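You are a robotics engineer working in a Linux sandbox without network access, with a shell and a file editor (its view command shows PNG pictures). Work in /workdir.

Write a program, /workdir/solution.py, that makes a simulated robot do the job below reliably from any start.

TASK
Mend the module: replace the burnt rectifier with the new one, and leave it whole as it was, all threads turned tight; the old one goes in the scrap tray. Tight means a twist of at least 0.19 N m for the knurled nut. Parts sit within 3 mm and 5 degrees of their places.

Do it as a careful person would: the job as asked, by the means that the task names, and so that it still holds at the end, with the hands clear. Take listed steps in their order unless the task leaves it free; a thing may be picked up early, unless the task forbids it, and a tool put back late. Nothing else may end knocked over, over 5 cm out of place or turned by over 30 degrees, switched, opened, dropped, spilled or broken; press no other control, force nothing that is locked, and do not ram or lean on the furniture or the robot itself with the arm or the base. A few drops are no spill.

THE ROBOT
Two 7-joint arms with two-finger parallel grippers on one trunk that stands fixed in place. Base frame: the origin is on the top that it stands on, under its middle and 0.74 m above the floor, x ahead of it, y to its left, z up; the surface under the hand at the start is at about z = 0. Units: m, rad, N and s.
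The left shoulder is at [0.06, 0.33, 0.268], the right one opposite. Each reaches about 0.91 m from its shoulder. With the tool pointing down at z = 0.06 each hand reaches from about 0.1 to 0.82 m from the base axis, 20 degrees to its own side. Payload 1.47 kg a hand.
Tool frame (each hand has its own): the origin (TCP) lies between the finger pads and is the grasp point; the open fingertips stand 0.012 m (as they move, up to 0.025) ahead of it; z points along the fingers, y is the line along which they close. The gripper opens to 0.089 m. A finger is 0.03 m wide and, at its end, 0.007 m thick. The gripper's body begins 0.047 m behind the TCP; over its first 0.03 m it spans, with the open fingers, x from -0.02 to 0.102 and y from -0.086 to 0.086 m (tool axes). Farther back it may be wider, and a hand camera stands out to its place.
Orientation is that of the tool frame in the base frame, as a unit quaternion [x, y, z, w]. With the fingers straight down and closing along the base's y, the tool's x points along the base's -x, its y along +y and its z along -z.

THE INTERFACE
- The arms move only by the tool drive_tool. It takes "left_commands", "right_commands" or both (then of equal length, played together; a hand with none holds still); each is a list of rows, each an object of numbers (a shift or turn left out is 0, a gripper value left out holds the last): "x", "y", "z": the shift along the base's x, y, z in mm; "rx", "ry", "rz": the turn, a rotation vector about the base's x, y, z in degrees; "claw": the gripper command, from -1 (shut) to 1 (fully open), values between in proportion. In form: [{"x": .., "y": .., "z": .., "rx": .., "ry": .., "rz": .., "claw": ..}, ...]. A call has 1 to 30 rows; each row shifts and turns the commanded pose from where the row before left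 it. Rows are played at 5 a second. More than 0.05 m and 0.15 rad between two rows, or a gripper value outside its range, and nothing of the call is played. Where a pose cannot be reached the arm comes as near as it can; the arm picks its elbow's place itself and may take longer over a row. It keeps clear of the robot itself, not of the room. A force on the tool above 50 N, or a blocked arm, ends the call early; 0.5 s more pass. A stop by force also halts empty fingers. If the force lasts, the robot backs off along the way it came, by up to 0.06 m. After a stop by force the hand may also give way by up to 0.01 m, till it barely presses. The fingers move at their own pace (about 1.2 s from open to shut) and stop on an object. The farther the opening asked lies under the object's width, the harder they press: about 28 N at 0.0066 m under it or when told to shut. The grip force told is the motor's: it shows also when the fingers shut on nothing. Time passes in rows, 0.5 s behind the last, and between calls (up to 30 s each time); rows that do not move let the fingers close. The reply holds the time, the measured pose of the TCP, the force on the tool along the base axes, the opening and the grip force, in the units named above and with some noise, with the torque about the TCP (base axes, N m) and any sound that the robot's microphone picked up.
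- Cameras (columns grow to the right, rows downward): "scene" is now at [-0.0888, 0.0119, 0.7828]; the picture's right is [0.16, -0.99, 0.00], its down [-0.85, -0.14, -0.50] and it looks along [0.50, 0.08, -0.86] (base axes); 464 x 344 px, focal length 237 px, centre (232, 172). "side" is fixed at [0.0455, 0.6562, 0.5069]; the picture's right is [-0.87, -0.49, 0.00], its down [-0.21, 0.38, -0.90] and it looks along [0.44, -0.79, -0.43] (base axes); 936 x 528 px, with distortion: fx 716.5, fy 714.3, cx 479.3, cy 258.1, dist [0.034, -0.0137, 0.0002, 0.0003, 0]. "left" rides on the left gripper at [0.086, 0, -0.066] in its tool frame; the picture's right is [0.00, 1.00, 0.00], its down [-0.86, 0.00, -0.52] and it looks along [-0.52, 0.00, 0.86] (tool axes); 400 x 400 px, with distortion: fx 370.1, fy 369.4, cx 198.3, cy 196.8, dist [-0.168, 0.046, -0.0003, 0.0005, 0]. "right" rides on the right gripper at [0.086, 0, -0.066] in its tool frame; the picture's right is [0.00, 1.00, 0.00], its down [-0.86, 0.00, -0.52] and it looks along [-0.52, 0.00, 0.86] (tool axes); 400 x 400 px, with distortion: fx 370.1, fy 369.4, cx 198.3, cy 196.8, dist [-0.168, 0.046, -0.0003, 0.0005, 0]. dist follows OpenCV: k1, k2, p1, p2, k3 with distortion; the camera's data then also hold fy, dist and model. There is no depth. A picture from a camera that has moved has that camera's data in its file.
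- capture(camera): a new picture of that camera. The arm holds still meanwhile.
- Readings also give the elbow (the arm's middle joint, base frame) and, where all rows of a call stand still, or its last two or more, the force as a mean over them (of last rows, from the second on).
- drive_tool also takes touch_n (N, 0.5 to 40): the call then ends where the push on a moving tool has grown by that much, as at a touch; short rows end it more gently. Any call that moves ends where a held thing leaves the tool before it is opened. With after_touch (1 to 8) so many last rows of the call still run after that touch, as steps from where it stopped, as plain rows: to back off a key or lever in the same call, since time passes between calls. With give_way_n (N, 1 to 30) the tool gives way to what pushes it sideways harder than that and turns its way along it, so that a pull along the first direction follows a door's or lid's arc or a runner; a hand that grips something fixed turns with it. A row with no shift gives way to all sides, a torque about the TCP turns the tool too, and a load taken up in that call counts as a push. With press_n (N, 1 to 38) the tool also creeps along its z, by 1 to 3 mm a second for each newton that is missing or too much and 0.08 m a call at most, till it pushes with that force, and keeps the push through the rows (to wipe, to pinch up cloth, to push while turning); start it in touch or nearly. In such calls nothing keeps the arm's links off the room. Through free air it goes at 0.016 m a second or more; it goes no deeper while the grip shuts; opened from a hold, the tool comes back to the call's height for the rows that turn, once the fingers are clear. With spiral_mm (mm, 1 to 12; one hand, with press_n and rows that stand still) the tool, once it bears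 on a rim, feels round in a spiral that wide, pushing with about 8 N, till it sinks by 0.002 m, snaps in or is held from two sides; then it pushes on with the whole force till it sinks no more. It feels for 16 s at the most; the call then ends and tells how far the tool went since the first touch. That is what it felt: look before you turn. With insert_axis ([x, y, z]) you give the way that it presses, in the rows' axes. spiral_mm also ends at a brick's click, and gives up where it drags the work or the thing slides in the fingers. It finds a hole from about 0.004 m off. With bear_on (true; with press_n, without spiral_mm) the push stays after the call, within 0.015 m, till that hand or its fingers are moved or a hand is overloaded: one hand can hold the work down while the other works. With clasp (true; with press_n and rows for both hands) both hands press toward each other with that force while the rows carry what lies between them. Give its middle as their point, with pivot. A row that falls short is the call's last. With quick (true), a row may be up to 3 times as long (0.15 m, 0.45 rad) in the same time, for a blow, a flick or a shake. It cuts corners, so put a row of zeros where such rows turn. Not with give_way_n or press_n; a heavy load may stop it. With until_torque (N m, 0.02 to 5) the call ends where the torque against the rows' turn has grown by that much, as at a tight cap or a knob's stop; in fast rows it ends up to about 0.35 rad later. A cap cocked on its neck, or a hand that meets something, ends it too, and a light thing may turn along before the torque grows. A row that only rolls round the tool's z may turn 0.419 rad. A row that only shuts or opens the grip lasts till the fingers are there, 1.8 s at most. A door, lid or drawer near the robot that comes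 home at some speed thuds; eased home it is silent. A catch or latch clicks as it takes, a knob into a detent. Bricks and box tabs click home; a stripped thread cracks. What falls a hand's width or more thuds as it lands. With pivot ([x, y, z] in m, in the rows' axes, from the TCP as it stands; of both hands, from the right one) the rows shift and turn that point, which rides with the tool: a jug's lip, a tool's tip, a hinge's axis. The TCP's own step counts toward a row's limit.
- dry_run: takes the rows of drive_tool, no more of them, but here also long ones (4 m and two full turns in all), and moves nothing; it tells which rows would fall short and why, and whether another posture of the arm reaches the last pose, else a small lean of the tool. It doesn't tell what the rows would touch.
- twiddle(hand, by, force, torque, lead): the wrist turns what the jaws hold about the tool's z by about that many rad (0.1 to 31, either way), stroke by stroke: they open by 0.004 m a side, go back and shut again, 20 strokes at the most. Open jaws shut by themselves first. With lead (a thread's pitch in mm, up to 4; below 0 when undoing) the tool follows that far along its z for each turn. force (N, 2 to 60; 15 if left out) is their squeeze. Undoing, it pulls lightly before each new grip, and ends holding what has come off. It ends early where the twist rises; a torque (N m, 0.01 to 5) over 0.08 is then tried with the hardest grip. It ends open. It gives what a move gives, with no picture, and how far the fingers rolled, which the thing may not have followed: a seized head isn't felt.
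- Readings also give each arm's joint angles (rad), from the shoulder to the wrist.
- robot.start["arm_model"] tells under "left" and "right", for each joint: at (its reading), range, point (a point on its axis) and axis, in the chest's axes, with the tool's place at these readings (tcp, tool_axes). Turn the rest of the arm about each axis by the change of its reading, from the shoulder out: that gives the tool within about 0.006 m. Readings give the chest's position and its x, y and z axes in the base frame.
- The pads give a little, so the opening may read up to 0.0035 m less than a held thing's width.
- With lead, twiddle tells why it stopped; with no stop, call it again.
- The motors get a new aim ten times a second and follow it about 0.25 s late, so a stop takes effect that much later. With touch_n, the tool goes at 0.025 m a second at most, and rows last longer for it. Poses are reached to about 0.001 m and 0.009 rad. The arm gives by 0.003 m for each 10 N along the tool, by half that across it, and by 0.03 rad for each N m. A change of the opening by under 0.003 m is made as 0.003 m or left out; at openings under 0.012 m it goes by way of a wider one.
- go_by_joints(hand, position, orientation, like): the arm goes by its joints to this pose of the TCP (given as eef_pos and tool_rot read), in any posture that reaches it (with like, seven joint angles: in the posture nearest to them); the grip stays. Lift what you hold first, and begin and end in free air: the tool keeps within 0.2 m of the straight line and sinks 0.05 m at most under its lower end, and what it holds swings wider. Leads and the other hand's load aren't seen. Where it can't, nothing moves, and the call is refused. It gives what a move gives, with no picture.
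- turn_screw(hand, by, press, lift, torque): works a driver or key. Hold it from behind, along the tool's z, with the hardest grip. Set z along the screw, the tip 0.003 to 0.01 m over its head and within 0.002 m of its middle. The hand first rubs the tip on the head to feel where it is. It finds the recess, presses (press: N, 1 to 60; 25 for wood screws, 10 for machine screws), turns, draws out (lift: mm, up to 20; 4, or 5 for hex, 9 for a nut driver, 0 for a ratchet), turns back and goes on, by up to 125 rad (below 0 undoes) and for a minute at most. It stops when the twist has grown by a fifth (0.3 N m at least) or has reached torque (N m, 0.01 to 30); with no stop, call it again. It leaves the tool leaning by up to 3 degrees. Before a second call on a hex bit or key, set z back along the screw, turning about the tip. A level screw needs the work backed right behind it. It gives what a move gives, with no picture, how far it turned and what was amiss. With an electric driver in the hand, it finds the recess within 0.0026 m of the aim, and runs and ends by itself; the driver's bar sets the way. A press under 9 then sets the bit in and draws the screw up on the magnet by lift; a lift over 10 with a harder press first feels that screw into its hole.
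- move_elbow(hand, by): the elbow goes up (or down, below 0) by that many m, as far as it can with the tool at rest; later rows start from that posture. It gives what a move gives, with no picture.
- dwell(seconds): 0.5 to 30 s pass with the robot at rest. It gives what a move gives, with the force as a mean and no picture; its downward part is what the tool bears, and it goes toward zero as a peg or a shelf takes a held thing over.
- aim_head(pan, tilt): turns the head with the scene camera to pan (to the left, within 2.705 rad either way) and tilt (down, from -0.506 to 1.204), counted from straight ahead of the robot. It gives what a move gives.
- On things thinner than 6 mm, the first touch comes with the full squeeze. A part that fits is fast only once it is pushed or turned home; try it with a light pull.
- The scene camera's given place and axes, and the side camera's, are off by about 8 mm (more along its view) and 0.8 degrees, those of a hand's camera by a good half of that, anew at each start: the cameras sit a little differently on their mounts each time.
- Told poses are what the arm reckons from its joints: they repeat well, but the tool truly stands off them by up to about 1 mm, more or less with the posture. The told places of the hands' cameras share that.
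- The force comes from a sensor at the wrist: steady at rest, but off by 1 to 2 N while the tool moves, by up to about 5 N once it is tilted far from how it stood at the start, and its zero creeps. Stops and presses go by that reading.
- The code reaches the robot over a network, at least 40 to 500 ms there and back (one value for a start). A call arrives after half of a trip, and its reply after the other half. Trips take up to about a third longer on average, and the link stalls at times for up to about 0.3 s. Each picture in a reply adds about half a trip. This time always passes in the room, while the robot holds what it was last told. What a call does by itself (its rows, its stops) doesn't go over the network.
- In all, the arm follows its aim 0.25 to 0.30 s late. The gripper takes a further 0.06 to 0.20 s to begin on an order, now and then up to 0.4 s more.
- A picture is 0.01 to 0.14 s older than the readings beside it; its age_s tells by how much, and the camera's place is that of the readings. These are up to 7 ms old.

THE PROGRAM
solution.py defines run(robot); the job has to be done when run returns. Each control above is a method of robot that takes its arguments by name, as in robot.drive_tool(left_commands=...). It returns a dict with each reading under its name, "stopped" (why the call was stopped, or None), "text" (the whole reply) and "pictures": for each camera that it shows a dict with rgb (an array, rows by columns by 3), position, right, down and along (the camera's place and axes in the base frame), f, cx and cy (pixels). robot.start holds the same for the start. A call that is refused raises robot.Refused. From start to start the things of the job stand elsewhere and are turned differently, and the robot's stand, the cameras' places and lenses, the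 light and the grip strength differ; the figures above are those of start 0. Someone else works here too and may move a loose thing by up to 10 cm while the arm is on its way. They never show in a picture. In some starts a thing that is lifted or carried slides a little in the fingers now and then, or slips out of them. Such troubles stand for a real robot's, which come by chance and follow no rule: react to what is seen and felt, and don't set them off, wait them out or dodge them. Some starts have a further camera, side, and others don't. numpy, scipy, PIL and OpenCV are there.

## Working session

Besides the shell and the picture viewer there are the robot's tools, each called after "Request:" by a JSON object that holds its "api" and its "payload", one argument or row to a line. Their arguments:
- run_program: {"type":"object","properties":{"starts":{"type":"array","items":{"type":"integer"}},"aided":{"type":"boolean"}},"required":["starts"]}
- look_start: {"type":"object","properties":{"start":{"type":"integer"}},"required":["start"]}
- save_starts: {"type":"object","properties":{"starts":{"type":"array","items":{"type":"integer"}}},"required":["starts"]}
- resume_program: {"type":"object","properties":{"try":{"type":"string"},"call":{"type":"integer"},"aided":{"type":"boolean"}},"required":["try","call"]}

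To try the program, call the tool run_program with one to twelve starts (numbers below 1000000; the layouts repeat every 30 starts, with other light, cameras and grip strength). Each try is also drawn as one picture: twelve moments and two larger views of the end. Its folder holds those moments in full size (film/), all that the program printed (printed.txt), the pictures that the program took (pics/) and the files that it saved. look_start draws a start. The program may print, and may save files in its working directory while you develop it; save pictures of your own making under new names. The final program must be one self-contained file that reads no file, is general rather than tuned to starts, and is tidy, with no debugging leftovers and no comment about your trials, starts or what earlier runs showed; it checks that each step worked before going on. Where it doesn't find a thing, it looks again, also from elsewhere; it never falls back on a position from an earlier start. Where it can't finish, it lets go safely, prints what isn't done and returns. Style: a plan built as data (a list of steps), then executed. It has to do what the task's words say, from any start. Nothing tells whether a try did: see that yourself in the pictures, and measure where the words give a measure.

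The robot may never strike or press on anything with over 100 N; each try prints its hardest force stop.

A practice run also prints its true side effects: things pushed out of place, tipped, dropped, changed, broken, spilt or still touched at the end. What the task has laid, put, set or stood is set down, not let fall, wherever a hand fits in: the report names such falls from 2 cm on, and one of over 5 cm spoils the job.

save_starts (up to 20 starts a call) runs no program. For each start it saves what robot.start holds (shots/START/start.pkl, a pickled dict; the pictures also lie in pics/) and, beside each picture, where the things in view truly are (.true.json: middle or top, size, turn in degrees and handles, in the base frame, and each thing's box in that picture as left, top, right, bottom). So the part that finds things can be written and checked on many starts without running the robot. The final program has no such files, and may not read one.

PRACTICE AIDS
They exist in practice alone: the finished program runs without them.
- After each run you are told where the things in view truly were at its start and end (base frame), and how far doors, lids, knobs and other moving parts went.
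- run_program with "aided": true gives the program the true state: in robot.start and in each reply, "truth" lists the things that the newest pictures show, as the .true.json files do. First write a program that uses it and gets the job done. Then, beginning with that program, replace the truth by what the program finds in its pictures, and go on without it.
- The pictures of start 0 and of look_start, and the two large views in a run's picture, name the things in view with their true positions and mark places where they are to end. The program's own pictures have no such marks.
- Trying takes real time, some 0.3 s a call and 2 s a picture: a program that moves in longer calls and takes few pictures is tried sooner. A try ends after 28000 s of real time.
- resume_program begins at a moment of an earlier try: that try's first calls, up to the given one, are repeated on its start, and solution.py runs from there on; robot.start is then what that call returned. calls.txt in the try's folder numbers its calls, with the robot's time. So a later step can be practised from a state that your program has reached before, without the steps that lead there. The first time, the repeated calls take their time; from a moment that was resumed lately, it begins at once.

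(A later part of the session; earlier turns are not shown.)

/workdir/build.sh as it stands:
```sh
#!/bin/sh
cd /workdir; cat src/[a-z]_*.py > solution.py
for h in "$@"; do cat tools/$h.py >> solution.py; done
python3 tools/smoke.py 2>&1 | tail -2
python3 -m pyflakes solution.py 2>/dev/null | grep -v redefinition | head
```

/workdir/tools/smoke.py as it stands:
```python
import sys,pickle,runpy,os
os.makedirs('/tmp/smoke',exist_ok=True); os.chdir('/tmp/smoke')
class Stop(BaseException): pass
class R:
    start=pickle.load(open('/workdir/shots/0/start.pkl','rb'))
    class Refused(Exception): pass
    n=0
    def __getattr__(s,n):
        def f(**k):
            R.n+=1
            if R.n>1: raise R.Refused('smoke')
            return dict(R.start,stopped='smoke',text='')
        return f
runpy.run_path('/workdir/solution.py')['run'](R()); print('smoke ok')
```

```bash
cd /workdir && cat src/g_*.py src/h_*.py
```

```text
# ------------------------------------------------------------------ the arm

DOWN = pose(ry=180)  # fingers down, closing along the base's y
ROW_KEYS = ("x", "y", "z", "rx", "ry", "rz")
GIVE = 0.35  # mm for each N along the tool


class Arm:
    """One arm with its gripper."""

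    def __init__(self, robot, hand):
        self.robot, self.hand = robot, hand
        self.note(robot.start)
        self.aim = self.tool

    def note(self, reply):
        self.reply = reply
        self.tool = placed_at(np.eye(4), 1000 * np.array(reply[self.hand + "_eef_pos"]))
        self.tool[:3, :3] = Rotation.from_quat(reply[self.hand + "_tool_rot"]).as_matrix()
        self.opening = 1000 * reply[self.hand + "_gripper_width"]
        self.joints = np.degrees(reply[self.hand + "_joint angles"])

    def call(self, control, **options):
        """Use a control that leaves the arm at a pose of its own choosing."""
        self.note(getattr(self.robot, control)(hand=self.hand, **options))
        self.aim = self.tool
        return self.reply["stopped"] or ""

    def drive(self, rows, **options):
        """Play rows; tells why they were stopped, if they were."""
        for first in range(0, len(rows), 30):
            commands = {self.hand + "_commands": rows[first:first + 30]}
            self.note(self.robot.drive_tool(**commands, **options))
            if self.reply["stopped"]:
                self.aim = self.tool
                break
        return self.reply["stopped"] or ""

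    def bearing(self, frame):
        offset = frame[..., :2, 3] - SHOULDER[self.hand]
        return np.degrees(np.arctan2(offset[..., 1], offset[..., 0]))

    def twist(self, frame):
        """The wrist's turn from the middle of its range, which ends near 175 either way."""
        return wrapped(heading(frame @ DOWN) - self.bearing(frame) + 180)

    def upright_at(self, position, twist):
        """The pose with the fingers straight down and the wrist at a twist."""
        return pose(*position, rz=self.bearing(pose(*position)) - 180 + twist) @ DOWN

    def square_up(self):
        """Swing the elbow into the upright plane through the shoulder and the hand."""
        twist = self.twist(self.aim)
        goal = pose(*self.aim[:3, 3], rz=np.clip(twist, -150, 150) - twist) @ placed_at(self.aim, 0)
        joints = [self.bearing(goal), 0, 0, 125, 0, 55, -self.twist(goal)]
        self.call("go_by_joints", position=(goal[:3, 3] / 1000).tolist(),
                  orientation=Rotation.from_matrix(goal[:3, :3]).as_quat().tolist(),
                  like=np.radians(joints).tolist())

    def path(self, start, end, shift=35.0, turn=8.0):
        """Poses along a straight line, turning the way that the wrist's range allows."""
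        yaws = [self.bearing(f) - 180 + self.twist(f) for f in (start, end)]
        if abs(wrapped(yaws[1] - yaws[0])) < 30:
            yaws[1] = yaws[0] + wrapped(yaws[1] - yaws[0])
        leans = [turn_between(pose(rz=y) @ DOWN, f) for y, f in zip(yaws, (start, end))]
        angle = abs(yaws[1] - yaws[0]) + length(leans[1] - leans[0])
        count = int(np.ceil(max(length(end[:3, 3] - start[:3, 3]) / shift, angle / turn, 1)))
        return [pose(*(start[:3, 3] * (1 - s) + end[:3, 3] * s),
                     *(leans[0] * (1 - s) + leans[1] * s))
                @ pose(rz=yaws[0] * (1 - s) + yaws[1] * s) @ DOWN
                for s in np.linspace(0, 1, count + 1)]

    @staticmethod
    def rows(frames):
        return [dict(zip(ROW_KEYS, map(float, [*(b[:3, 3] - a[:3, 3]), *turn_between(a, b)])))
                for a, b in zip(frames, frames[1:])]

    @staticmethod
    def claw(opening):
        return {"claw": float(np.clip(2 * opening / FULL_OPENING - 1, -1, 1))}

    def reaches(self, *targets):
        """Could the arm go from where it is through all the targets?"""
        frames = [self.aim]
        for target in targets:
            frames += self.path(frames[-1], target, 400, 75)[1:]
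        reply = self.robot.dry_run(**{self.hand + "_commands": self.rows(frames)})
        return "every row is in reach" in reply["text"]

    def move(self, *targets, opening=None, shift=35.0, within=1.5):
        """Go through free air by way of the targets."""
        frames = [self.aim]
        for target in targets:
            if length(target[:3, 3] - frames[-1][:3, 3]) + length(turn_between(frames[-1], target)) > 0.01:
                frames += self.path(frames[-1], target, shift)[1:] + [target] * 2
        rows = self.rows(frames) or [{}]
        if opening is not None:
            rows[0].update(self.claw(opening))
        self.aim = frames[-1]
        stopped = self.drive(rows)
        for _ in range(3):
            miss, turn = length(self.aim[:3, 3] - self.tool[:3, 3]), turn_between(self.tool, self.aim)
            if stopped or (miss < within and length(turn) < 0.8):
                break
            if miss > 12 or length(turn) > 5:
                self.aim = self.tool
                raise Trouble("the arm fell short")
            stopped = self.drive(self.rows([self.tool, self.aim]) + [{}])
        if stopped:
            raise Trouble(f"the arm stopped: {stopped}")

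    def feel(self, target, force, shift=1.5):
        """Go slowly toward a pose; tells whether something was touched on the way."""
        rows = self.rows(self.path(self.aim, target, shift, 1.0))
        self.aim = target
        return bool(self.drive(rows, touch_n=force))

    def press(self, force, width):
        """Push down and feel round in a spiral for a way in, then take the push off again."""
        self.drive([{}] * 5, press_n=force, spiral_mm=width, insert_axis=[0, 0, -1])
        push = max(self.reply[self.hand + "_force"][2], 0.0)
        self.drive([{"z": GIVE * push}])
        self.aim = self.tool

    def set_opening(self, opening):
        self.drive([self.claw(opening)])


# ------------------------------------------------- the hand and its camera

CAMERA_PLACE, CAMERA_AXIS = np.array([86.0, 0.0, -66.0]), unit(np.array([-0.52, 0.0, 0.86]))
MOUNT_SPREAD = (3, 3, 8, 0.5, 0.5, 0.5)
ANYHOW, FLAT = (3, 3, 3, 12, 12, 12), (4, 4, 0.2, 0, 0, 6)  # how far a guess may be off
ON_STUD, IN_FINGERS = (0.5, 0.5, 4, 1, 1, 3), (0.7, 0.3, 6, 0.3, 2.5, 0.3)
FREE_HEIGHT = PALLET_HEIGHT + 32  # above any loose part
SURE = 0.6  # with this share of its outline found, a part needs no further look
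TWISTS = range(-135, 136, 15)

Load = namedtuple("Load", "name pose")  # the pose is in the tool's frame
# lead: by how much the evidence for this pose exceeds that for its twins.
Sighting = namedtuple("Sighting", "pose quality support lead")


def recognise(views, known, part, guesses, spread, axes=HERE):
    """Settle the best of some guesses onto the pictures; None if there are none."""
    def ranked(frames):
        total, area = weigh(views, part.shape, np.array(frames))
        return [(frames[i], total[i], area[i]) for i in np.argsort(-total)]

    def twins(frame):
        return ranked([frame @ pose(rz=turn) for turn in (0, *part.twins)])

    if not guesses:
        return None
    climbed = ranked([anneal(views, Free(part.shape, g, spread, axes))[0] for g in guesses])
    starts = [twins(frame)[0][0] for frame, _, _ in climbed[:3]] + [ranked(guesses)[0][0]]
    sightings = []
    for start in starts:
        fit = fit_edges(views, known, [Free(part.shape, start, np.divide(spread, 2), axes)])
        (frame, total, area), *others = twins(fit.poses[0])
        lead = total - others[0][1] if others else np.inf
        sightings.append((fit.support[0] + total / max(climbed[0][1], 100),
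                          Sighting(frame, total / (area + 50), fit.support[0], lead)))
    return max(sightings, key=lambda pair: pair[0])[1]


def convincing(seen):
    """Do the colours and the outline together bear a sighting out?"""
    return (seen is not None and seen.quality > 0.1 and seen.support > 0.25
            and seen.support + seen.quality / 10 > 0.45)


def levelled(frame, shape, known):
    """The pose, set exactly upright on what lies under it if it is nearly so."""
    middle = carry(frame, shape.centre)
    flat = resting(shape, pose(rz=heading(frame))[None], surface(known, middle[None, :2]))[0]
    return flat if tilt(frame) < 6 and abs(flat[2, 3] - frame[2, 3]) < 2.5 else frame


class Hand:
    """The working hand: what it carries, where it can go and what its camera sees."""

    def __init__(self, arm, bench):
        self.arm, self.bench = arm, bench
        self.load = None
        self.mount = HERE
        self.pallet_colour = None

    def things(self, *without):
        carried = [] if self.load is None or self.load.name in without else [
            (PARTS[self.load.name].shape, self.arm.tool @ self.load.pose)]
        return self.bench.things(*without) + carried

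    def is_free(self, tool, opening):
        """Would the hand and its load be in free air there?"""
        points = hand_points(round(opening))
        if self.load:
            points = np.vstack([points, carry(self.load.pose, PARTS[self.load.name].shape.hull_points)])
        points = carry(tool, points)
        return points[:, 2].min() > FREE_HEIGHT and clearance(self.bench.things(), points) > 9

    def above(self, frame, opening, margin=0):
        """The lowest pose over a given one in which the hand has a margin of air below it."""
        for height in range(-margin, 300, 4):
            if self.is_free(raised(frame, height), opening):
                return raised(frame, height + margin)
        raise Trouble("there is no room for the hand")

    def mind_elbow(self):
        """Square the arm up, at a safe height, if its elbow has crept aside or its wrist
        has come near the end of its range."""
        arm = self.arm
        if (abs(arm.joints[2]) > 25 or abs(arm.joints[6]) > 165) and tilt(arm.aim @ DOWN) < 25:
            arm.move(self.above(arm.aim, arm.opening, 40), shift=8 if self.load else 25)
            with suppress(arm.robot.Refused):
                arm.square_up()

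    def route(self, target, opening):
        """The two corners of the lowest free way up, across and down to a pose."""
        ends = self.above(self.arm.aim, opening), self.above(target, opening)
        for level in np.arange(min(end[2, 3] for end in ends), 450, 12):
            up, over = (raised(end, max(level - end[2, 3], 0)) for end in ends)
            if all(self.is_free(frame, opening) for frame in self.arm.path(up, over, 12, 6)):
                return up, over
        raise Trouble("there is no free way for the hand")

    def travel(self, target, opening=None):
        """Go to a pose through free air, and change the opening once clear of things."""
        self.mind_elbow()
        up, over = self.route(target, max(self.arm.opening, opening or 0))
        if up[2, 3] > self.arm.aim[2, 3] + 1:
            self.arm.move(up, shift=8 if self.load else 25)
        self.arm.move(over, target, opening=opening, shift=25 if self.load else 40)
        if opening is not None and abs(opening - self.arm.opening) > 3:
            self.arm.set_opening(opening)

    def look(self):
        picture = self.arm.robot.capture(camera=self.arm.hand)["pictures"][self.arm.hand]
        view = View(picture, self.mount, [(fingers(round(self.arm.opening)), self.arm.tool)])
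        pixels = view.grid(8).reshape(-1, 2)
        _, expected = view.trace(self.things(), pixels)
        view.balance(pixels[expected == PALLET], self.pallet_colour)
        self.pallet_colour = view.pallet_colour
        return view

    def look_at(self, point, distance, twists=TWISTS, pitch=0.0, unlike=()):
        """Take a picture of a point with the nearest twist of the wrist that shows it, from
        a side unlike those of some earlier views. None if the hand cannot get there."""
        self.mind_elbow()
        opening = None if self.load else FULL_OPENING
        sides = [unit(view.camera[:3, 3] - point) for view in unlike]
        now = self.arm.twist(self.arm.aim)
        for far, twist in product((distance, distance + 50), sorted(twists, key=lambda t: abs(t - now))):
            tool = self.arm.upright_at(point, twist) @ pose(ry=pitch) @ pose(*-(CAMERA_PLACE + far * CAMERA_AXIS))
            eye = carry(tool, CAMERA_PLACE)
            side = unit(eye - point)
            if (all(side @ other < np.cos(np.radians(38)) for other in sides)
                    and cast(self.bench.things(), eye, -side[None])[0][0] > far - 30
                    and self.is_free(tool, opening or self.arm.opening) and self.arm.reaches(tool)):
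                self.travel(tool, opening)
                return self.look()
        return None

    def survey(self, name, views, known, centre, reach, keep):
        """Rough poses of a part in views that cover a round patch of the bench."""
        part = PARTS[name]
        for view in views:
            view.expect(known)
        places = plan_grid(centre, reach, 5)
        places = places[room_from_robot(places) > 100]
        spots = novel_spots(views, known, part.shape, places, keep) if len(places) else []
        return [prospect(views, known, part.shape, part.rests, spot, 5) for spot in spots]

    def examine(self, name, point):
        """Look closely at a point from several sides; tells whether the part is there."""
        part, known, views = PARTS[name], self.things(name), []
        for _ in range(3):
            view = self.look_at(point, 120 + 2.5 * part.shape.radius, unlike=views)
            if view is None:
                break
            views.append(view)
            if len(views) < 2:
                continue
            guesses = sum(self.survey(name, views, known, point, 30, 2), [])
            if part.seat is not None and length(point[:2] - self.bench.sink[:2, 3]) < 20:
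                guesses += [raised(self.bench.seat(name), height) for height in (0, 5, 11)]
            seen = recognise(views, known, part, guesses, ANYHOW if part.pinches else FLAT)
            if part.pinches and seen and seen.quality > 0 and seen.support < SURE:
                guesses = [seen.pose] + tumbled(views, part.shape, seen.pose, 10)
                seen = recognise(views, known, part, guesses, ANYHOW)
            if convincing(seen) and seen.lead > 250:
                self.bench.where[name] = levelled(seen.pose, part.shape, known)
                if seen.support > SURE:
                    break
        return name in self.bench.where

    def locate(self, name):
        """Find a part: first round where it was last seen, then all round the module."""
        near = self.bench.last_seen.get(name, self.bench.sink[:3, 3])
        shape, known = PARTS[name].shape, self.things(name)
        ring = [carry(self.bench.station @ pose(rz=a), [200, 0, 0]) for a in (0, -90, 180, -45, -135)]
        sides = (range(-135, 0, 15), range(15, 136, 15))
        tried = []
        for centre, twists in [(near, s) for s in sides] + [(c, s) for s in sides for c in ring]:
            view = self.look_at(np.array([*centre[:2], PALLET_HEIGHT]), 400, twists, pitch=18)
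            found = self.survey(name, [view], known, centre, 300, 8) if view else []
            guesses = np.array([rough[0] for rough in found if rough])
            if not len(guesses):
                continue
            total, area = weigh([view], shape, guesses)
            for best in np.argsort(-total)[:2]:
                spot = carry(guesses[best], shape.centre)
                if total[best] > 0.4 * area[best] and all(length(spot - t) > 20 for t in tried):
                    if self.examine(name, spot):
                        return
                    tried.append(spot)
        raise Trouble(f"the {name} is nowhere to be seen")

    def confirm(self, name):
        """Check that a part is where it is thought to be, and note its exact pose. If the view
        from here leaves a doubt, look from elsewhere. Tells whether it was there; if so, the
        hand is back where it stood."""
        bench, part, known = self.bench, PARTS[name], self.things(name)
        thought, on_stud = bench.where[name], bench.height_on_stud(name) is not None
        if on_stud:
            thought = pose(*bench.sink[:2, 3], thought[2, 3], rz=heading(thought))

        def agrees(found):
            shift = carry(found, part.shape.centre) - carry(thought, part.shape.centre)
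            if name == NUT_NAME:  # it is round, so its turn about its own axis does not show
                found = found @ pose(rz=heading(inverse(found) @ thought))
            if length(shift) > 6 or length(turn_between(thought, found)) > 8:
                return False
            upright = name == NUT_NAME and on_stud
            bench.where[name] = placed_at(thought, found[:3, 3]) if upright else found
            return True

        view = self.look()
        view.expect(known)
        seen = recognise([view], known, part, [thought], ON_STUD if on_stud else FLAT)
        if convincing(seen) and agrees(seen.pose):
            return True
        stand, opening = self.arm.aim, None if self.load else self.arm.opening
        bench.lose(name)
        if not self.examine(name, bench.last_seen[name]):
            self.locate(name)
        if not agrees(bench.where[name]):
            return False
        self.travel(stand, opening)
        return True
```

```bash
cd /workdir && cat src/i_*.py
```

```text
# ------------------------------------------------------------------ the job

ASIDE, IN_TRAY, FITTED = "aside", "in the tray", "fitted"
HOVER = pose(z=-45)  # from a grip back along the fingers, to where the camera sees the part
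EMPTY = 4.0  # under this opening the fingers hold nothing
TIGHT = 0.3  # N m; the task asks for 0.19

# The tool's poses in a part's frame, with the part's widths there and the openings to come with.
Grips = namedtuple("Grips", "poses widths openings costs")
# One of those grips, and the pose in which it is to put the part.
Move = namedtuple("Move", "grip width opening goal target")


@cache
def grips_of(name):
    """All ways to take a part."""
    rows = []
    for rank, pinch in enumerate(PARTS[name].pinches):
        for yaw, lean, aside, depth, gap in product(
                pinch.yaws, range(-180, 180, 10), range(-pinch.leeway, pinch.leeway + 1, 6),
                (1.0, 0.4), (7.0, 3.5)):
            tips = depth * pinch.depth - reach_of_tips(pinch.width)
            cost = 10 * (rank > 0) + (aside / 5) ** 2 + 4 * (1 - depth) + (7 - gap) / 2
            rows.append([*pinch.point, 0, 0, yaw, 0, 0, 0, 0, lean, 0, aside, 0, tips, 0, 0, 0,
                         pinch.width, pinch.width + 2 * gap, cost])
    rows = np.array(rows)
    frames = poses(rows[:, :6]) @ DOWN @ poses(rows[:, 6:12]) @ poses(rows[:, 12:18])
    return Grips(frames, *rows[:, 18:].T)


def lowest(tools, width):
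    """For each pose of the tool, the height of the hand's lowest corner."""
    return (tools[:, 2, :3] @ hand_shape(round(width)).corners.T).min(axis=1) + tools[:, 2, 3]


class Job:
    """The actions that the plan is made of. Each one starts from whatever state it meets."""

    def __init__(self, robot):
        self.robot = robot
        self.arm = Arm(robot, "right")
        self.bench = self.hand = None

    # ---- finding the work

    def park_left_arm(self):
        left = Arm(self.robot, "left")
        left.move(pose(270, 430, 330, rz=-20) @ DOWN)

    def station_guesses(self):
        """Likely poses of the station, from the head's camera turned ever further aside."""
        places = plan_grid(np.array([380.0, 0.0]), 320, 20)
        points = np.column_stack([places, np.full(len(places), PALLET_HEIGHT)])
        frames = np.array([pose(*p, rz=yaw) for p in points for yaw in range(0, 360, 10)])
        for pan in (0.0, 0.5, -0.5):
            self.robot.aim_head(pan=pan, tilt=1.15)
            view = View(self.robot.capture(camera="scene")["pictures"]["scene"])
            pixels = view.project(points)
            view.balance(pixels[view.shows(pixels)])
            view.expect([(TABLE, HERE)])
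            guesses = [anneal([view], Free(STATION, guess, (15, 15, 0, 0, 0, 6)), count=1500)[0]
                       for guess in strongest([view], STATION, frames, 3, 100, 400)]
            if guesses:
                yield guesses[weigh([view], STATION, np.array(guesses))[0].argmax()]

    def find_module(self):
        for station in self.station_guesses():
            self.bench = Bench(station)
            self.hand = Hand(self.arm, self.bench)
            if self.measure_module():
                return
        raise Trouble("the module is nowhere to be seen")

    def assume_whole(self, station):
        self.bench.station = self.bench.sink = station
        self.bench.where = {name: self.bench.seat(name) for name in (OLD_NAME, BOARD_NAME, NUT_NAME)}

    def measure_module(self):
        """Look at the module from all sides. That gives its pose, and also how the camera
        sits on the hand. Tells whether the module was there."""
        bench, hand = self.bench, self.hand
        module = (NEST, SINK, OLD_NAME, BOARD_NAME, NUT_NAME)
        self.assume_whole(bench.station)
        first = hand.look_at(carry(bench.sink, [0, 0, 55]), 260, range(90, 136, 15))
        if first is None:
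            return False
        first.expect(bench.things(*module), slack=8)
        frames = np.array([placed_at(pose(rz=turn) @ bench.station, [*place, PALLET_HEIGHT])
                           for place in plan_grid(bench.station[:3, 3], 70, 6)
                           for turn in range(-12, 13, 4)])
        found = strongest([first], MODULE, frames, 1, 0, 400)
        if not found:
            return False
        self.assume_whole(found[0])
        views = [first] + [hand.look_at(carry(bench.sink, [0, 0, 55]), 180, [twist, 0.8 * twist], pitch)
                           for twist, pitch in ((135, 0), (45, 20), (-45, 0), (-135, -10))]
        views = [view for view in views if view is not None]
        for view in views:
            view.expect(bench.things(*module), slack=4)
        station, mount = anneal(views, Free(MODULE, bench.station, (5, 5, 0, 0, 0, 3)), MOUNT_SPREAD, 15)
        self.assume_whole(station)
        for view in views:
            view.camera = view.camera @ mount
        slight = (1, 1, 0.3, 0, 0, 1)
        fit = fit_edges(views, bench.things(NEST, SINK, BOARD_NAME, NUT_NAME),
                        [Free(NEST, station, slight), Free(SINK, station, slight),
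                         Free(BOARD, bench.where[BOARD_NAME], (1, 1, 0.3, 0, 0, 3)),
                         Free(NUT, bench.where[NUT_NAME], (1, 1, 0.3, 0, 0, 0))],
                        (8, 5, 3, 2, 2), MOUNT_SPREAD)
        hand.mount = mount @ fit.correction
        bench.station, bench.sink, bench.where[BOARD_NAME], bench.where[NUT_NAME] = fit.poses
        bench.where[OLD_NAME] = bench.seat(OLD_NAME)
        return len(views) >= 4 and min(fit.support) > 0.3

    def find(self, name):
        """Make sure that a part is either held or known to lie somewhere."""
        if name not in self.bench.where and not self.holds(name):
            self.hand.locate(name)

    def holds(self, name):
        return self.hand.load is not None and self.hand.load.name == name

    # ---- choosing how to move a part

    def targets(self, name, goal):
        """Groups of poses in which a part may be put, each with its goal and its costs: first
        for the goal itself, then for a stop on the pallet, as upright as can be."""
        part, bench = PARTS[name], self.bench

        def lying(stops, places):
            turns = np.array([pose(rz=yaw) @ stop for stop in stops for yaw in range(0, 360, 20)])
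            if name in bench.loose():  # a stop is to offer new grips
                turns = [turn for turn in turns if length(turn_between(bench.where[name], turn)) > 40]
            return [(frame, rank) for rank, place in enumerate(places)
                    for frame in resting(part.shape, np.array(turns), place[None])]

        if goal == FITTED and name == NUT_NAME:
            yield goal, [(bench.seat(name) @ pose(z=NUT_TRAVEL, rz=yaw), 0)
                         for yaw in range(0, 360, 30)]
        elif goal == FITTED:
            below = bench.where[NEW_NAME] if name == BOARD_NAME else bench.sink
            yield goal, [(pose(*bench.seat(name)[:3, 3], rz=heading(below)), 0)]
        elif goal == IN_TRAY:
            for stops in part.stops:
                yield goal, lying(stops, carry(bench.where[TRAY_NAME], [[0, 0, 4]]))
        for stops in part.stops:
            yield ASIDE, lying(stops, bench.free_places(name))

    def has_room(self, name, tool, width, opening):
        """Can the hand come along its fingers to a pose and close there, touching only the part?"""
        things = self.bench.things(name)
        return all(clearance(things, carry(tool @ pose(z=-back), hand_points(round(gap)))) > least
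                   for back, gap, least in [(0, width, 1.2), (0, opening, 1.2), (4, opening, 2.2),
                                            (15, opening, 2.2), (30, opening, 2.2), (45, opening, 4)])

    def strain(self, tools):
        """How awkward poses of the tool are; infinite where they will not do at all."""
        lean, twist = tilt(tools @ DOWN), np.abs(self.arm.twist(tools))
        slant = np.degrees(np.arcsin(np.minimum(np.abs(tools[:, 2, 1]), 1)))
        return np.where((lean < 68) & (slant < 50) & (twist < 155),
                        lean / 15 + (lean / 40) ** 3 + slant / 6 + (twist / 130) ** 4, np.inf)

    def choose(self, name, goal):
        """The easiest grip and target that have room and are in reach; None if there are none."""
        self.hand.mind_elbow()
        arm, load = self.arm, self.hand.load
        if load:
            grips = Grips(inverse(load.pose)[None], *np.array([[arm.opening], [arm.opening], [0]]))
            takes, costs = arm.tool[None], grips.costs
        else:
            grips = grips_of(name)
            takes = self.bench.where[name] @ grips.poses
            costs = grips.costs + self.strain(takes)
        usable = np.flatnonzero(np.isfinite(costs))

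        @cache
        def can_take(g):
            if load:
                return True
            width, opening = grips.widths[g], grips.openings[g]
            own = carry(grips.poses[g], fingers(round(opening)).hull_points)
            return (PARTS[name].shape.distance(own).min() > 1.2
                    and self.has_room(name, takes[g], width, opening)
                    and arm.reaches(takes[g] @ HOVER, takes[g]))

        for stage, targets in self.targets(name, goal):
            options = []
            for target, cost in targets:
                puts = target @ grips.poses[usable]
                total = (costs[usable] + cost + self.strain(puts) + 10 * np.abs(puts[:, 2, 1])
                         + np.abs(arm.twist(puts) - arm.twist(takes[usable])) / 120)
                good = np.isfinite(total) & (lowest(puts, 30) > PALLET_HEIGHT + 1)
                if stage == FITTED:
                    good &= ((tilt(puts @ DOWN) < (12 if load else 3))
                             & (length(puts[:, :2, 3] - target[:2, 3]) < 9))
                options += [(t, g, target) for t, g in zip(total[good], usable[good])]
            options.sort(key=lambda option: option[0])
            for _, g, target in islice((o for o in options if can_take(o[1])), 400):
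                put, width = target @ grips.poses[g], grips.widths[g]
                if self.has_room(name, put, width, width + 8) and arm.reaches(put @ HOVER, put):
                    return Move(grips.poses[g], width, grips.openings[g], stage, target)
        return None

    # ---- moving a part

    def straddle(self, name, grip, opening):
        """Bring the open fingers round a part, after a last look that it is still there."""
        self.hand.travel(self.bench.where[name] @ grip @ HOVER, opening)
        if not self.hand.confirm(name):
            raise Trouble(f"the {name} had moved")
        tool = self.bench.where[name] @ grip
        self.arm.move(tool @ pose(z=-32), within=0.8)
        if self.arm.feel(tool, 5, shift=3):
            self.arm.move(self.arm.tool @ HOVER)
            self.bench.lose(name)
            raise Trouble(f"the fingers met something on their way to the {name}")

    def take(self, name, move):
        self.straddle(name, move.grip, move.opening)
        self.arm.set_opening(0)
        if abs(self.arm.opening - move.width) > 4:
            self.back_off(move.opening)
            self.bench.lose(name)
            raise Trouble(f"the fingers did not close on the {name} as they should")
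        self.pick_up(name, move.grip)

    def pick_up(self, name, grip):
        self.hand.load = Load(name, inverse(grip))
        del self.bench.where[name]

    def back_off(self, opening):
        """Open the fingers and draw them back along themselves."""
        self.arm.set_opening(opening)
        self.arm.move(self.arm.tool @ HOVER, shift=10)

    def check_load(self):
        """Measure how the load sits in the fingers now."""
        view = self.hand.look()
        self.check_grip()
        name, held = self.hand.load
        tool, known = self.arm.tool, self.hand.things(name)
        view.expect(known)
        plumb = pose(rz=heading(tool @ DOWN))
        part = PARTS[name]._replace(twins=())
        seen = recognise([view], known, part, [tool @ held], IN_FINGERS, plumb)
        if not convincing(seen):
            self.let_go()
            raise Trouble(f"the {name} did not sit in the fingers as it should")
        self.hand.load = Load(name, inverse(tool) @ seen.pose)

    def tool_for(self, target):
        return target @ inverse(self.hand.load.pose)

    def set_down(self, move):
        name = self.hand.load.name
        self.hand.travel(raised(self.tool_for(move.target), 34))
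        self.check_load()
        if move.goal == IN_TRAY and not self.hand.confirm(TRAY_NAME):
            raise Trouble("the tray had moved")
        tool = self.tool_for(move.target)
        if not self.has_room(name, raised(tool, 4), move.width, move.width + 8):
            raise Trouble(f"the {name} has shifted in the fingers")
        self.arm.move(raised(tool, 30))
        if not self.arm.feel(raised(tool, 5), 4, shift=4):
            self.arm.feel(raised(tool, -4), 3, shift=1)
        self.release(move.target[2, 3])

    def set_on_stud(self, move):
        name, bench, arm = self.hand.load.name, self.bench, self.arm
        to_top = carry(bench.sink, [0, 0, STUD_TOP])[2] - move.target[2, 3]
        self.hand.travel(raised(self.tool_for(move.target), to_top + 12))
        self.check_load()
        tool = self.tool_for(move.target)
        if tilt(tool @ DOWN) > 12 or not self.has_room(name, tool, move.width, move.width + 8):
            raise Trouble(f"the {name} has shifted in the fingers")
        arm.move(raised(tool, to_top + 4), within=0.4)
        arm.feel(raised(tool, -2), 4)
        for width in (2, 2, 3.5):
            self.check_grip()
            if arm.tool[2, 3] < tool[2, 3] + 1.5:
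                break
            arm.press(8, width)
        if arm.tool[2, 3] > tool[2, 3] + to_top - 2.5:
            raise Trouble(f"the {name} did not go over the stud")
        self.release()

    def release(self, height=None):
        """Open the fingers, draw back, and see where the load has come to stand."""
        self.check_grip()
        name, held = self.hand.load
        frame = self.arm.tool @ held
        if height is not None:
            frame[2, 3] = height
        self.hand.load, self.bench.where[name] = None, frame
        self.back_off(self.arm.opening + 9)
        self.hand.confirm(name)

    def check_grip(self):
        if self.arm.opening < EMPTY:
            raise Trouble("the fingers are empty")

    def let_go(self):
        """Set the load down on a free place by touch alone, however it sits in the fingers."""
        name = self.hand.load.name
        place = self.bench.free_places(name)[0]
        twist = np.clip(self.arm.twist(self.arm.aim), -135, 135)
        tool = self.arm.upright_at(place + [0, 0, reach_of_tips(self.arm.opening)], twist)
        self.hand.travel(raised(tool, 2 * PARTS[name].shape.radius))
        self.arm.feel(tool, 4, shift=2)
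        self.hand.load, self.bench.last_seen[name] = None, place
        self.back_off(self.arm.opening + 20)

    def slide_out(self, name):
        """Lay the shut fingers on a part that is hemmed in, and draw it into the open."""
        arm, way, middle = self.arm, self.bench.way_out(name), self.bench.middle(name)
        points = carry(self.bench.where[name], PARTS[name].shape.hull_points)
        along = np.degrees(np.arctan2(way[1], way[0]))
        options = []
        for place, turn in product(plan_grid(middle, 36, 4), range(0, 360, 90)):
            tool = pose(*place, rz=along + turn) @ DOWN
            x, y, _ = carry(inverse(tool), points).T
            under = points[(np.abs(x) < 13) & (np.abs(y) < 5)]
            if len(under) > 20 and abs(arm.twist(tool)) < 150:
                touch = under[under[:, 2].argmax()]
                cost = length((touch - middle)[:2]) + length(place - touch[:2]) / 2 + turn % 180 / 15
                options.append((cost, raised(tool, touch[2] + reach_of_tips(0))))
        for _, tool in sorted(options, key=lambda option: option[0]):
            ends = tool, pose(*way) @ tool
            if all(self.has_room(name, end, 0, 0) for end in ends) and arm.reaches(*ends):
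                self.hand.travel(raised(tool, 15), 0)
                arm.feel(raised(tool, -4), 3, shift=1)
                arm.drive(arm.rows(arm.path(*ends, shift=2)), press_n=4)
                arm.aim = arm.tool
                arm.move(arm.tool @ HOVER, shift=10)
                break
        self.bench.lose(name)

    def bring(self, name, goal):
        """Move a part to its goal, by way of the pallet if no one grip serves for that."""
        arrived = {ASIDE: self.bench.is_aside, IN_TRAY: self.bench.is_in_tray,
                   FITTED: self.bench.is_fitted}[goal]
        for _ in range(5):
            self.find(name)
            if goal == IN_TRAY:
                self.find(TRAY_NAME)
            if not self.holds(name) and arrived(name):
                return
            move = self.choose(name, goal)
            if move is None:
                if self.holds(name):
                    self.let_go()
                else:
                    self.slide_out(name)
                raise Trouble(f"no grip on the {name} had room")
            if not self.holds(name):
                self.take(name, move)
            if move.goal == FITTED:
                self.set_on_stud(move)
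            else:
                self.set_down(move)
        raise Trouble(f"the {name} does not stay {goal}")

    # ---- the nut's thread

    def turn_nut(self, **options):
        """One spell of strokes from a fresh grip; tells why it stopped, if it did."""
        pinch, nut = HEAD_PINCH, self.bench.where[NUT_NAME]
        height = pinch.point[2] - pinch.depth + reach_of_tips(pinch.width)
        grip = inverse(nut) @ self.arm.upright_at(nut[:3, 3] + [0, 0, height], 0)
        self.straddle(NUT_NAME, grip, pinch.width + 12)
        stopped = self.arm.call("twiddle", **options)
        if "come off" in stopped:
            self.pick_up(NUT_NAME, grip)
        else:
            self.back_off(pinch.width + 12)
        return stopped

    def undo_nut(self):
        for _ in range(8):
            self.find(NUT_NAME)
            if self.holds(NUT_NAME) or not self.bench.is_fitted(NUT_NAME):
                return
            self.turn_nut(by=-31, force=30, lead=-NUT_PITCH)
        raise Trouble("the nut has not come off")

    def tighten_nut(self):
        for _ in range(6):
            self.bring(NUT_NAME, FITTED)
            if "rose to the torque" in self.turn_nut(by=31, force=20, lead=NUT_PITCH, torque=TIGHT):
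                self.hand.confirm(NUT_NAME)
                height = self.bench.height_on_stud(NUT_NAME)
                if height is None or height > 2.2:
                    raise Trouble("the nut is tight but not down")
                return
        raise Trouble("the nut does not get tight")

    # ---- checks and the end

    def look_again(self, name):
        """Bring what is known of a part up to date."""
        self.find(name)
        if not self.holds(name) and self.hand.look_at(self.bench.middle(name), 180):
            self.hand.confirm(name)

    def check_fitted(self, name):
        self.look_again(name)
        if not self.bench.is_fitted(name):
            raise Trouble(f"the {name} is not in its place")

    def check_scrapped(self, name):
        self.look_again(TRAY_NAME)
        self.look_again(name)
        self.bring(name, IN_TRAY)

    def withdraw(self):
        """Leave the hand empty and well above the work."""
        if self.hand is None:
            return
        if self.hand.load:
            self.let_go()
        self.hand.travel(self.arm.upright_at([320, -200, 300], 90), FULL_OPENING)

    def recover(self):
        """After a trouble: if the load has slipped out, see where it and its neighbours lie."""
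        if not (self.hand and self.hand.load):
            return
        self.arm.set_opening(0)
        if self.arm.opening < EMPTY:
            name, held = self.hand.load
            print(f"The {name} slipped out of the fingers.")
            self.hand.load, self.bench.last_seen[name] = None, (self.arm.tool @ held)[:3, 3]
            self.arm.move(raised(self.arm.tool, 50))
            for other in self.bench.loose():
                self.look_again(other)


# otherwise: steps to go on with, in place of the rest, if a step cannot be done.
Step = namedtuple("Step", "words action arguments otherwise", defaults=((), None))

PREPARE = [
    Step("move the left arm out of the way", Job.park_left_arm),
    Step("find the module", Job.find_module),
    Step("find the scrap tray", Job.find, (TRAY_NAME,)),
    Step("find the new rectifier", Job.find, (NEW_NAME,)),
]
OPEN = [
    Step("undo the nut", Job.undo_nut),
    Step("set the nut aside", Job.bring, (NUT_NAME, ASIDE)),
    Step("set the link board aside", Job.bring, (BOARD_NAME, ASIDE)),
]
SCRAP = Step("put the burnt rectifier in the scrap tray", Job.bring, (OLD_NAME, IN_TRAY))
CLOSE = [
    Step("fit the new rectifier, red corner to red dot", Job.bring, (NEW_NAME, FITTED)),
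    Step("fit the link board", Job.bring, (BOARD_NAME, FITTED)),
    Step("set the nut on the stud", Job.bring, (NUT_NAME, FITTED)),
    Step("tighten the nut", Job.tighten_nut),
    Step("check that the link board sits square", Job.check_fitted, (BOARD_NAME,)),
    Step("check that the burnt rectifier is in the tray", Job.check_scrapped, (OLD_NAME,)),
]
REWORK = OPEN + [Step("look at the new rectifier again", Job.look_again, (NEW_NAME,))] + CLOSE
PLAN = PREPARE + OPEN + [SCRAP] + [step._replace(otherwise=REWORK) for step in CLOSE]
RECOVER = Step("recover", Job.recover)
LEAVE = Step("take the hand clear", Job.withdraw)
ATTEMPTS = 10


def carry_out(job, step):
    """Do a step, trying again after each trouble; tells whether it was done."""
    for _ in range(ATTEMPTS):
        if attempt(job, step):
            return True
        attempt(job, RECOVER)
    return False


def attempt(job, step):
    try:
        step.action(job, *step.arguments)
        return True
    except (Trouble, job.robot.Refused) as trouble:
        print(f"Trying to {step.words}: {trouble}.")
        return False


def run(robot):
    job, remaining = Job(robot), PLAN
    while remaining:
        if carry_out(job, remaining[0]):
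            remaining = remaining[1:]
        elif remaining[0].otherwise:
            remaining = remaining[0].otherwise
        else:
            break
    if not carry_out(job, LEAVE):
        remaining = remaining + [LEAVE]
    if remaining:
        print("Not done: " + "; ".join(step.words for step in remaining))
    else:
        print("The module is mended.")
```

```bash
cd /workdir && ./build.sh hook && rm -f log.txt && cat tools/hook.py && cat tools/show.sh && awk 'length>100{print FILENAME": "FNR": "length}' src/*.py
```

```text
Not done: move the left arm out of the way; find the module; find the scrap tray; find the new rectifier; undo the nut; set the nut aside; set the link board aside; put the burnt rectifier in the scrap tray; fit the new rectifier, red corner to red dot; fit the link board; set the nut on the stud; tighten the nut; check that the link board sits square; check that the burnt rectifier is in the tray
smoke ok


# ---- development hooks
import pickle as _pk, time as _time
_LOG=open('log.txt','w',buffering=1); _N=[0]; _TRUTH={}; _JOB=[None]
def _log(*a): _LOG.write(' '.join(map(str,a))+'\n')
def _p(f): return '(%.1f %.1f %.1f y%.1f t%.1f)'%(*f[:3,3],heading(f),tilt(f))
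def _truth(reply):
    for t in reply.get('truth') or []:
        if 'centre' in t: _TRUTH[t['name']]=t
_NAMES={id(p.shape):n for n,p in PARTS.items()}
def _wrap(cls,name,after):
    old=getattr(cls,name) if cls else globals()[name]
    def new(*a,**k):
        r=old(*a,**k); after(r,*a,**k); return r
    if cls: setattr(cls,name,new)
    else: globals()[name]=new
def _after_rec(r,views,known,part,guesses,spread,axes=None):
    n=_NAMES[id(part.shape)]; t=_TRUTH.get(n)
    if r is None: _log('   rec',n,None); return
    e='' if t is None else 'err %s yaw %.0f tilt %d'%(np.round(carry(r.pose,[0,0,t['size'][2]*500])-1000*np.array(t['centre']),1),wrapped(heading(r.pose)-t['yaw']),t['tilt'])
    _log('   rec',n,[v.n for v in views],_p(r.pose),'q%.2f s%.2f l%.0f'%(r.quality,r.support,r.lead),e,'' if axes is None else 'inhand d%.1f'%(r.pose[2,3]-guesses[0][2,3]))
    _pk.dump(dict(name=n,views=[v.n for v in views],known=[(_SH[id(s)],f) for s,f in known],guesses=guesses,spread=spread,axes=axes,result=tuple(r),truth=t),open('rec%03d_%d.pkl'%(views[-1].n,len(guesses)),'wb'))
_SH={id(v):k for k,v in list(globals().items()) if isinstance(v,Shape)}
_wrap(None,'recognise',_after_rec)
def _after_look(v,hand):
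    v.n=_N[0]; _N[0]+=1
    _pk.dump(dict(pic=_LAST[0],mount=hand.mount,tool=hand.arm.tool,opening=hand.arm.opening,ref=v.pallet_colour,things=[(_SH[id(s)],f) for s,f in hand.things()],truth=dict(_TRUTH)),open('v%03d.pkl'%v.n,'wb'))
_wrap(Hand,'look',_after_look)
_wrap(Job,'choose',lambda r,j,n,g:_log(' choose',n,g,None if r is None else 'grip '+_p(r.grip@DOWN)+' open %.0f target '%r.opening+_p(r.target)))
_wrap(Job,'measure_module',lambda r,j:_log(' module',r,_p(j.bench.sink),'mount',np.round(j.hand.mount[:3,3],1)))
_LAST=[None]; _CALLS=[0]
class _Robot:
    def __init__(s,r): s.r=r; s.start=r.start; s.Refused=r.Refused
    def __getattr__(s,n):
        f=getattr(s.r,n)
        def g(**k):
            r=f(**k); _truth(r); _CALLS[0]+=1
            if n=='capture': _LAST[0]=list(r['pictures'].values())[0]
            elif n=='dry_run':
                if 'every row' not in r['text']: _log('   dry',r['text'][:150].replace('\n',' '))
            elif n=='go_by_joints': _log('  #%d'%_CALLS[0],'square',_Q[0],'->',np.round(np.degrees(r['right_joint angles'])).astype(int),'t%.0f'%r['clock'],r['stopped'] or '')
            elif n!='aim_head' and (r['stopped'] or len(k)>1):
                _log('  #%d'%_CALLS[0],n,{a:b for a,b in k.items() if 'commands' not in a and a not in('hand','insert_axis')},'t%.0f'%r['clock'],np.round(1000*np.array(r['right_eef_pos']),1),'F',r['right_force'],'w%.1f'%(1000*r['right_gripper_width']),r.get('fingers rolled',''),(r['stopped'] or '')[:70])
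            if 'heard' in r.get('text',''): _log('   HEARD',r['text'][r['text'].index('heard'):][:40].split('\n')[0])
            if 'right_elbow' in r: _ELB.append(r['right_elbow']+[abs(r['right_joint angles'][2])*57.3]); _Q[0]=np.round(np.degrees(r['right_joint angles'])).astype(int)
            return r
        return g
_ELB=[]; _Q=[0]
_carry_out=carry_out
def carry_out(job,step):
    _log('==',step.words,'call',_CALLS[0],'cpu %.0f'%_time.process_time()); return _carry_out(job,step)
_print=print
def print(*a,**k):
    _print(*a,**k)
    if not k: _print('!!',*a,file=_LOG)
_run=run
def run(robot):
    _truth(robot.start)
    try: _run(_Robot(robot))
    finally: _log('elbow',np.min(_ELB,0),np.max(_ELB,0),'pics',_N[0],'calls',_CALLS[0])
#!/bin/bash
# show.sh run pattern lines
grep -v '   dry' /workdir/runs/$1/log.txt | grep -v square | awk -v a="$2" -v n=$3 '$0~a{f=1} f&&c++<n' | cut -c1-175; echo ......
src/a_geom.py: 230: 101
src/b_shapes.py: 31: 103
src/b_shapes.py: 33: 103
src/b_shapes.py: 36: 106
src/c_view.py: 21: 101
src/c_view.py: 117: 102
src/d_search.py: 95: 106
src/e_edges.py: 102: 101
src/f_parts.py: 12: 102
src/g_arm.py: 94: 107
src/g_arm.py: 102: 102
src/h_hand.py: 70: 104
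src/h_hand.py: 125: 105
src/h_hand.py: 126: 114
src/h_hand.py: 173: 102
src/i_job.py: 76: 101
src/i_job.py: 95: 104
src/i_job.py: 100: 105
src/i_job.py: 133: 102
src/i_job.py: 154: 102
src/i_job.py: 325: 101
```

Request:
{"api": "run_program", "payload": {
  "starts": [13,14,19,21,22,29],
  "aided": true
}}

```text
start 13: the program ran to its end; ended at 697 s after 278 calls; force stops 0; side effects: none; picture: runs/021_start13/film.png
truly, at the start (base frame, m): new rectifier middle [0.313, -0.016, 0.026], turned 9.0 degrees; link board middle [0.413, 0.03, 0.071], turned -90.0 degrees; knurled nut middle [0.413, 0.03, 0.08], turned -90.0 degrees; burnt rectifier middle [0.413, 0.03, 0.063], turned -90.0 degrees; scrap tray top [0.453, 0.195, 0.019], turned -90.0 degrees; scrap tray middle [0.453, 0.195, 0.029], turned -90.0 degrees; heat sink middle [0.413, 0.03, 0.047], turned -90.0 degrees; rework pallet middle [0.493, 0.03, 0.016], turned -90.0 degrees; leaflet middle [0.664, 0.03, 0.148], turned -90.0 degrees
truly, at the end (base frame, m): new rectifier middle [0.413, 0.031, 0.063], turned -91.0 degrees; link board middle [0.413, 0.031, 0.071], turned -91.0 degrees; knurled nut middle [0.413, 0.03, 0.08], turned -80.0 degrees; burnt rectifier middle [0.453, 0.196, 0.03], turned -80.0 degrees; scrap tray top [0.453, 0.195, 0.019], turned -90.0 degrees; heat sink middle [0.413, 0.03, 0.047], turned -90.0 degrees; rework pallet middle [0.493, 0.03, 0.016], turned -90.0 degrees; scrap tray middle [0.453, 0.195, 0.029], turned -90.0 degrees
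Trying to find the scrap tray: the arm fell short.
Trying to set the link board aside: the arm stopped: stopped in row 6 (right hand): the held thing left the tool; the commanded pose is now the measured one.
The link board slipped out of the fingers.
The module is mended.

start 14: the program ran to its end; ended at 722 s after 266 calls; force stops 0; side effects: none; picture: runs/021_start14/film.png
truly, at the start (base frame, m): new rectifier middle [0.436, -0.096, 0.026], turned 41.0 degrees; link board middle [0.363, -0.02, 0.071], turned -90.0 degrees; knurled nut middle [0.363, -0.02, 0.08], turned -90.0 degrees; burnt rectifier middle [0.363, -0.02, 0.063], turned -90.0 degrees; scrap tray top [0.403, 0.145, 0.019], turned -90.0 degrees; scrap tray middle [0.403, 0.145, 0.029], turned -90.0 degrees; leaflet middle [0.614, -0.02, 0.148], turned -90.0 degrees; heat sink middle [0.363, -0.02, 0.047], turned -90.0 degrees; rework pallet middle [0.443, -0.02, 0.016], turned -90.0 degrees
truly, at the end (base frame, m): new rectifier middle [0.363, -0.02, 0.063], turned -89.0 degrees; link board middle [0.362, -0.021, 0.071], turned -90.0 degrees; knurled nut middle [0.363, -0.02, 0.08], turned -90.0 degrees; burnt rectifier middle [0.403, 0.147, 0.03], turned -80.0 degrees; scrap tray top [0.403, 0.145, 0.019], turned -90.0 degrees; heat sink middle [0.363, -0.02, 0.047], turned -89.0 degrees; rework pallet middle [0.443, -0.02, 0.016], turned -90.0 degrees; leaflet middle [0.614, -0.02, 0.148], turned -90.0 degrees; scrap tray middle [0.403, 0.145, 0.029], turned -90.0 degrees
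Trying to fit the new rectifier, red corner to red dot: the new rectifier did not sit in the fingers as it should.
Trying to fit the link board: the link board had moved.
The module is mended.

start 19: the program ran to its end; ended at 682 s after 264 calls; force stops 0; side effects: none; picture: runs/021_start19/film.png
truly, at the start (base frame, m): new rectifier middle [0.494, -0.054, 0.026], turned 9.0 degrees; link board middle [0.413, -0.02, 0.071], turned -90.0 degrees; knurled nut middle [0.413, -0.02, 0.08], turned -90.0 degrees; burnt rectifier middle [0.413, -0.02, 0.063], turned -90.0 degrees; scrap tray top [0.453, 0.145, 0.019], turned -90.0 degrees; scrap tray middle [0.453, 0.145, 0.029], turned -90.0 degrees; heat sink middle [0.413, -0.02, 0.047], turned -90.0 degrees; rework pallet middle [0.493, -0.02, 0.016], turned -90.0 degrees; leaflet middle [0.664, -0.02, 0.148], turned -90.0 degrees
truly, at the end (base frame, m): new rectifier middle [0.413, -0.02, 0.063], turned -89.0 degrees; link board middle [0.414, -0.02, 0.071], turned -89.0 degrees; knurled nut middle [0.413, -0.02, 0.08], turned -75.0 degrees; burnt rectifier middle [0.453, 0.145, 0.03], turned -80.0 degrees; scrap tray top [0.453, 0.145, 0.019], turned -90.0 degrees; heat sink middle [0.413, -0.02, 0.047], turned -89.0 degrees; rework pallet middle [0.493, -0.02, 0.016], turned -90.0 degrees; blue plug middle [0.382, 0.685, 0.007], turned -90.0 degrees; leaflet middle [0.664, -0.02, 0.148], turned -90.0 degrees
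Trying to fit the link board: the arm stopped: stopped in row 5 (right hand): the held thing left the tool; the commanded pose is now the measured one.
The link board slipped out of the fingers.
The module is mended.

start 21: the program ran to its end; ended at 623 s after 212 calls; force stops 0; side effects: none; picture: runs/021_start21/film.png
truly, at the start (base frame, m): new rectifier middle [0.437, -0.134, 0.026], turned -179.0 degrees; link board middle [0.363, -0.07, 0.071], turned -90.0 degrees; knurled nut middle [0.363, -0.07, 0.08], turned -90.0 degrees; burnt rectifier middle [0.363, -0.07, 0.063], turned -90.0 degrees; scrap tray top [0.403, 0.095, 0.019], turned -90.0 degrees; heat sink middle [0.363, -0.07, 0.047], turned -90.0 degrees; scrap tray middle [0.403, 0.095, 0.029], turned -90.0 degrees; leaflet middle [0.614, -0.07, 0.148], turned -90.0 degrees; rework pallet middle [0.443, -0.07, 0.016], turned -90.0 degrees
truly, at the end (base frame, m): new rectifier middle [0.363, -0.07, 0.063], turned -90.0 degrees; link board middle [0.363, -0.07, 0.071], turned -91.0 degrees; knurled nut middle [0.363, -0.07, 0.08], turned -99.0 degrees; burnt rectifier middle [0.403, 0.098, 0.03], turned -80.0 degrees; scrap tray top [0.403, 0.095, 0.019], turned -90.0 degrees; heat sink middle [0.363, -0.07, 0.047], turned -89.0 degrees; rework pallet middle [0.443, -0.07, 0.016], turned -90.0 degrees; leaflet middle [0.614, -0.07, 0.148], turned -90.0 degrees; scrap tray middle [0.403, 0.095, 0.029], turned -90.0 degrees; yellow plug middle [0.332, 0.705, 0.007], turned -90.0 degrees
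The module is mended.

start 22: the program ran to its end; ended at 651 s after 221 calls; force stops 0; side effects: none; picture: runs/021_start22/film.png
truly, at the start (base frame, m): new rectifier middle [0.366, -0.134, 0.026], turned -131.0 degrees; link board middle [0.413, -0.02, 0.071], turned -90.0 degrees; knurled nut middle [0.413, -0.02, 0.08], turned -90.0 degrees; burnt rectifier middle [0.413, -0.02, 0.063], turned -90.0 degrees; scrap tray top [0.453, 0.145, 0.019], turned -90.0 degrees; scrap tray middle [0.453, 0.145, 0.029], turned -90.0 degrees; heat sink middle [0.413, -0.02, 0.047], turned -90.0 degrees; rework pallet middle [0.493, -0.02, 0.016], turned -90.0 degrees; leaflet middle [0.664, -0.02, 0.148], turned -90.0 degrees
truly, at the end (base frame, m): new rectifier middle [0.413, -0.02, 0.063], turned -89.0 degrees; link board middle [0.413, -0.021, 0.071], turned -89.0 degrees; knurled nut middle [0.413, -0.02, 0.08], turned -60.0 degrees; burnt rectifier middle [0.452, 0.148, 0.03], turned -80.0 degrees; scrap tray top [0.453, 0.145, 0.019], turned -90.0 degrees; heat sink middle [0.413, -0.02, 0.047], turned -90.0 degrees; rework pallet middle [0.493, -0.02, 0.016], turned -90.0 degrees; blue plug middle [0.382, 0.685, 0.007], turned -90.0 degrees; leaflet middle [0.664, -0.02, 0.148], turned -90.0 degrees
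The module is mended.

start 29: the program ran to its end; ended at 622 s after 213 calls; force stops 0; side effects: none; picture: runs/021_start29/film.png
truly, at the start (base frame, m): new rectifier middle [0.488, -0.009, 0.026], turned 51.0 degrees; link board middle [0.413, -0.02, 0.071], turned -90.0 degrees; knurled nut middle [0.413, -0.02, 0.08], turned -90.0 degrees; burnt rectifier middle [0.413, -0.02, 0.063], turned -90.0 degrees; scrap tray top [0.453, 0.145, 0.019], turned -90.0 degrees; heat sink middle [0.413, -0.02, 0.047], turned -90.0 degrees; scrap tray middle [0.453, 0.145, 0.029], turned -90.0 degrees; rework pallet middle [0.493, -0.02, 0.016], turned -90.0 degrees; leaflet middle [0.664, -0.02, 0.148], turned -90.0 degrees
truly, at the end (base frame, m): new rectifier middle [0.413, -0.021, 0.063], turned -90.0 degrees; link board middle [0.413, -0.021, 0.071], turned -93.0 degrees; knurled nut middle [0.413, -0.02, 0.08], turned -90.0 degrees; burnt rectifier middle [0.452, 0.147, 0.03], turned -81.0 degrees; scrap tray top [0.453, 0.145, 0.019], turned -90.0 degrees; heat sink middle [0.413, -0.02, 0.047], turned -90.0 degrees; rework pallet middle [0.493, -0.02, 0.016], turned -90.0 degrees; blue plug middle [0.382, 0.685, 0.007], turned -90.0 degrees; leaflet middle [0.664, -0.02, 0.148], turned -90.0 degrees
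The module is mended.
```

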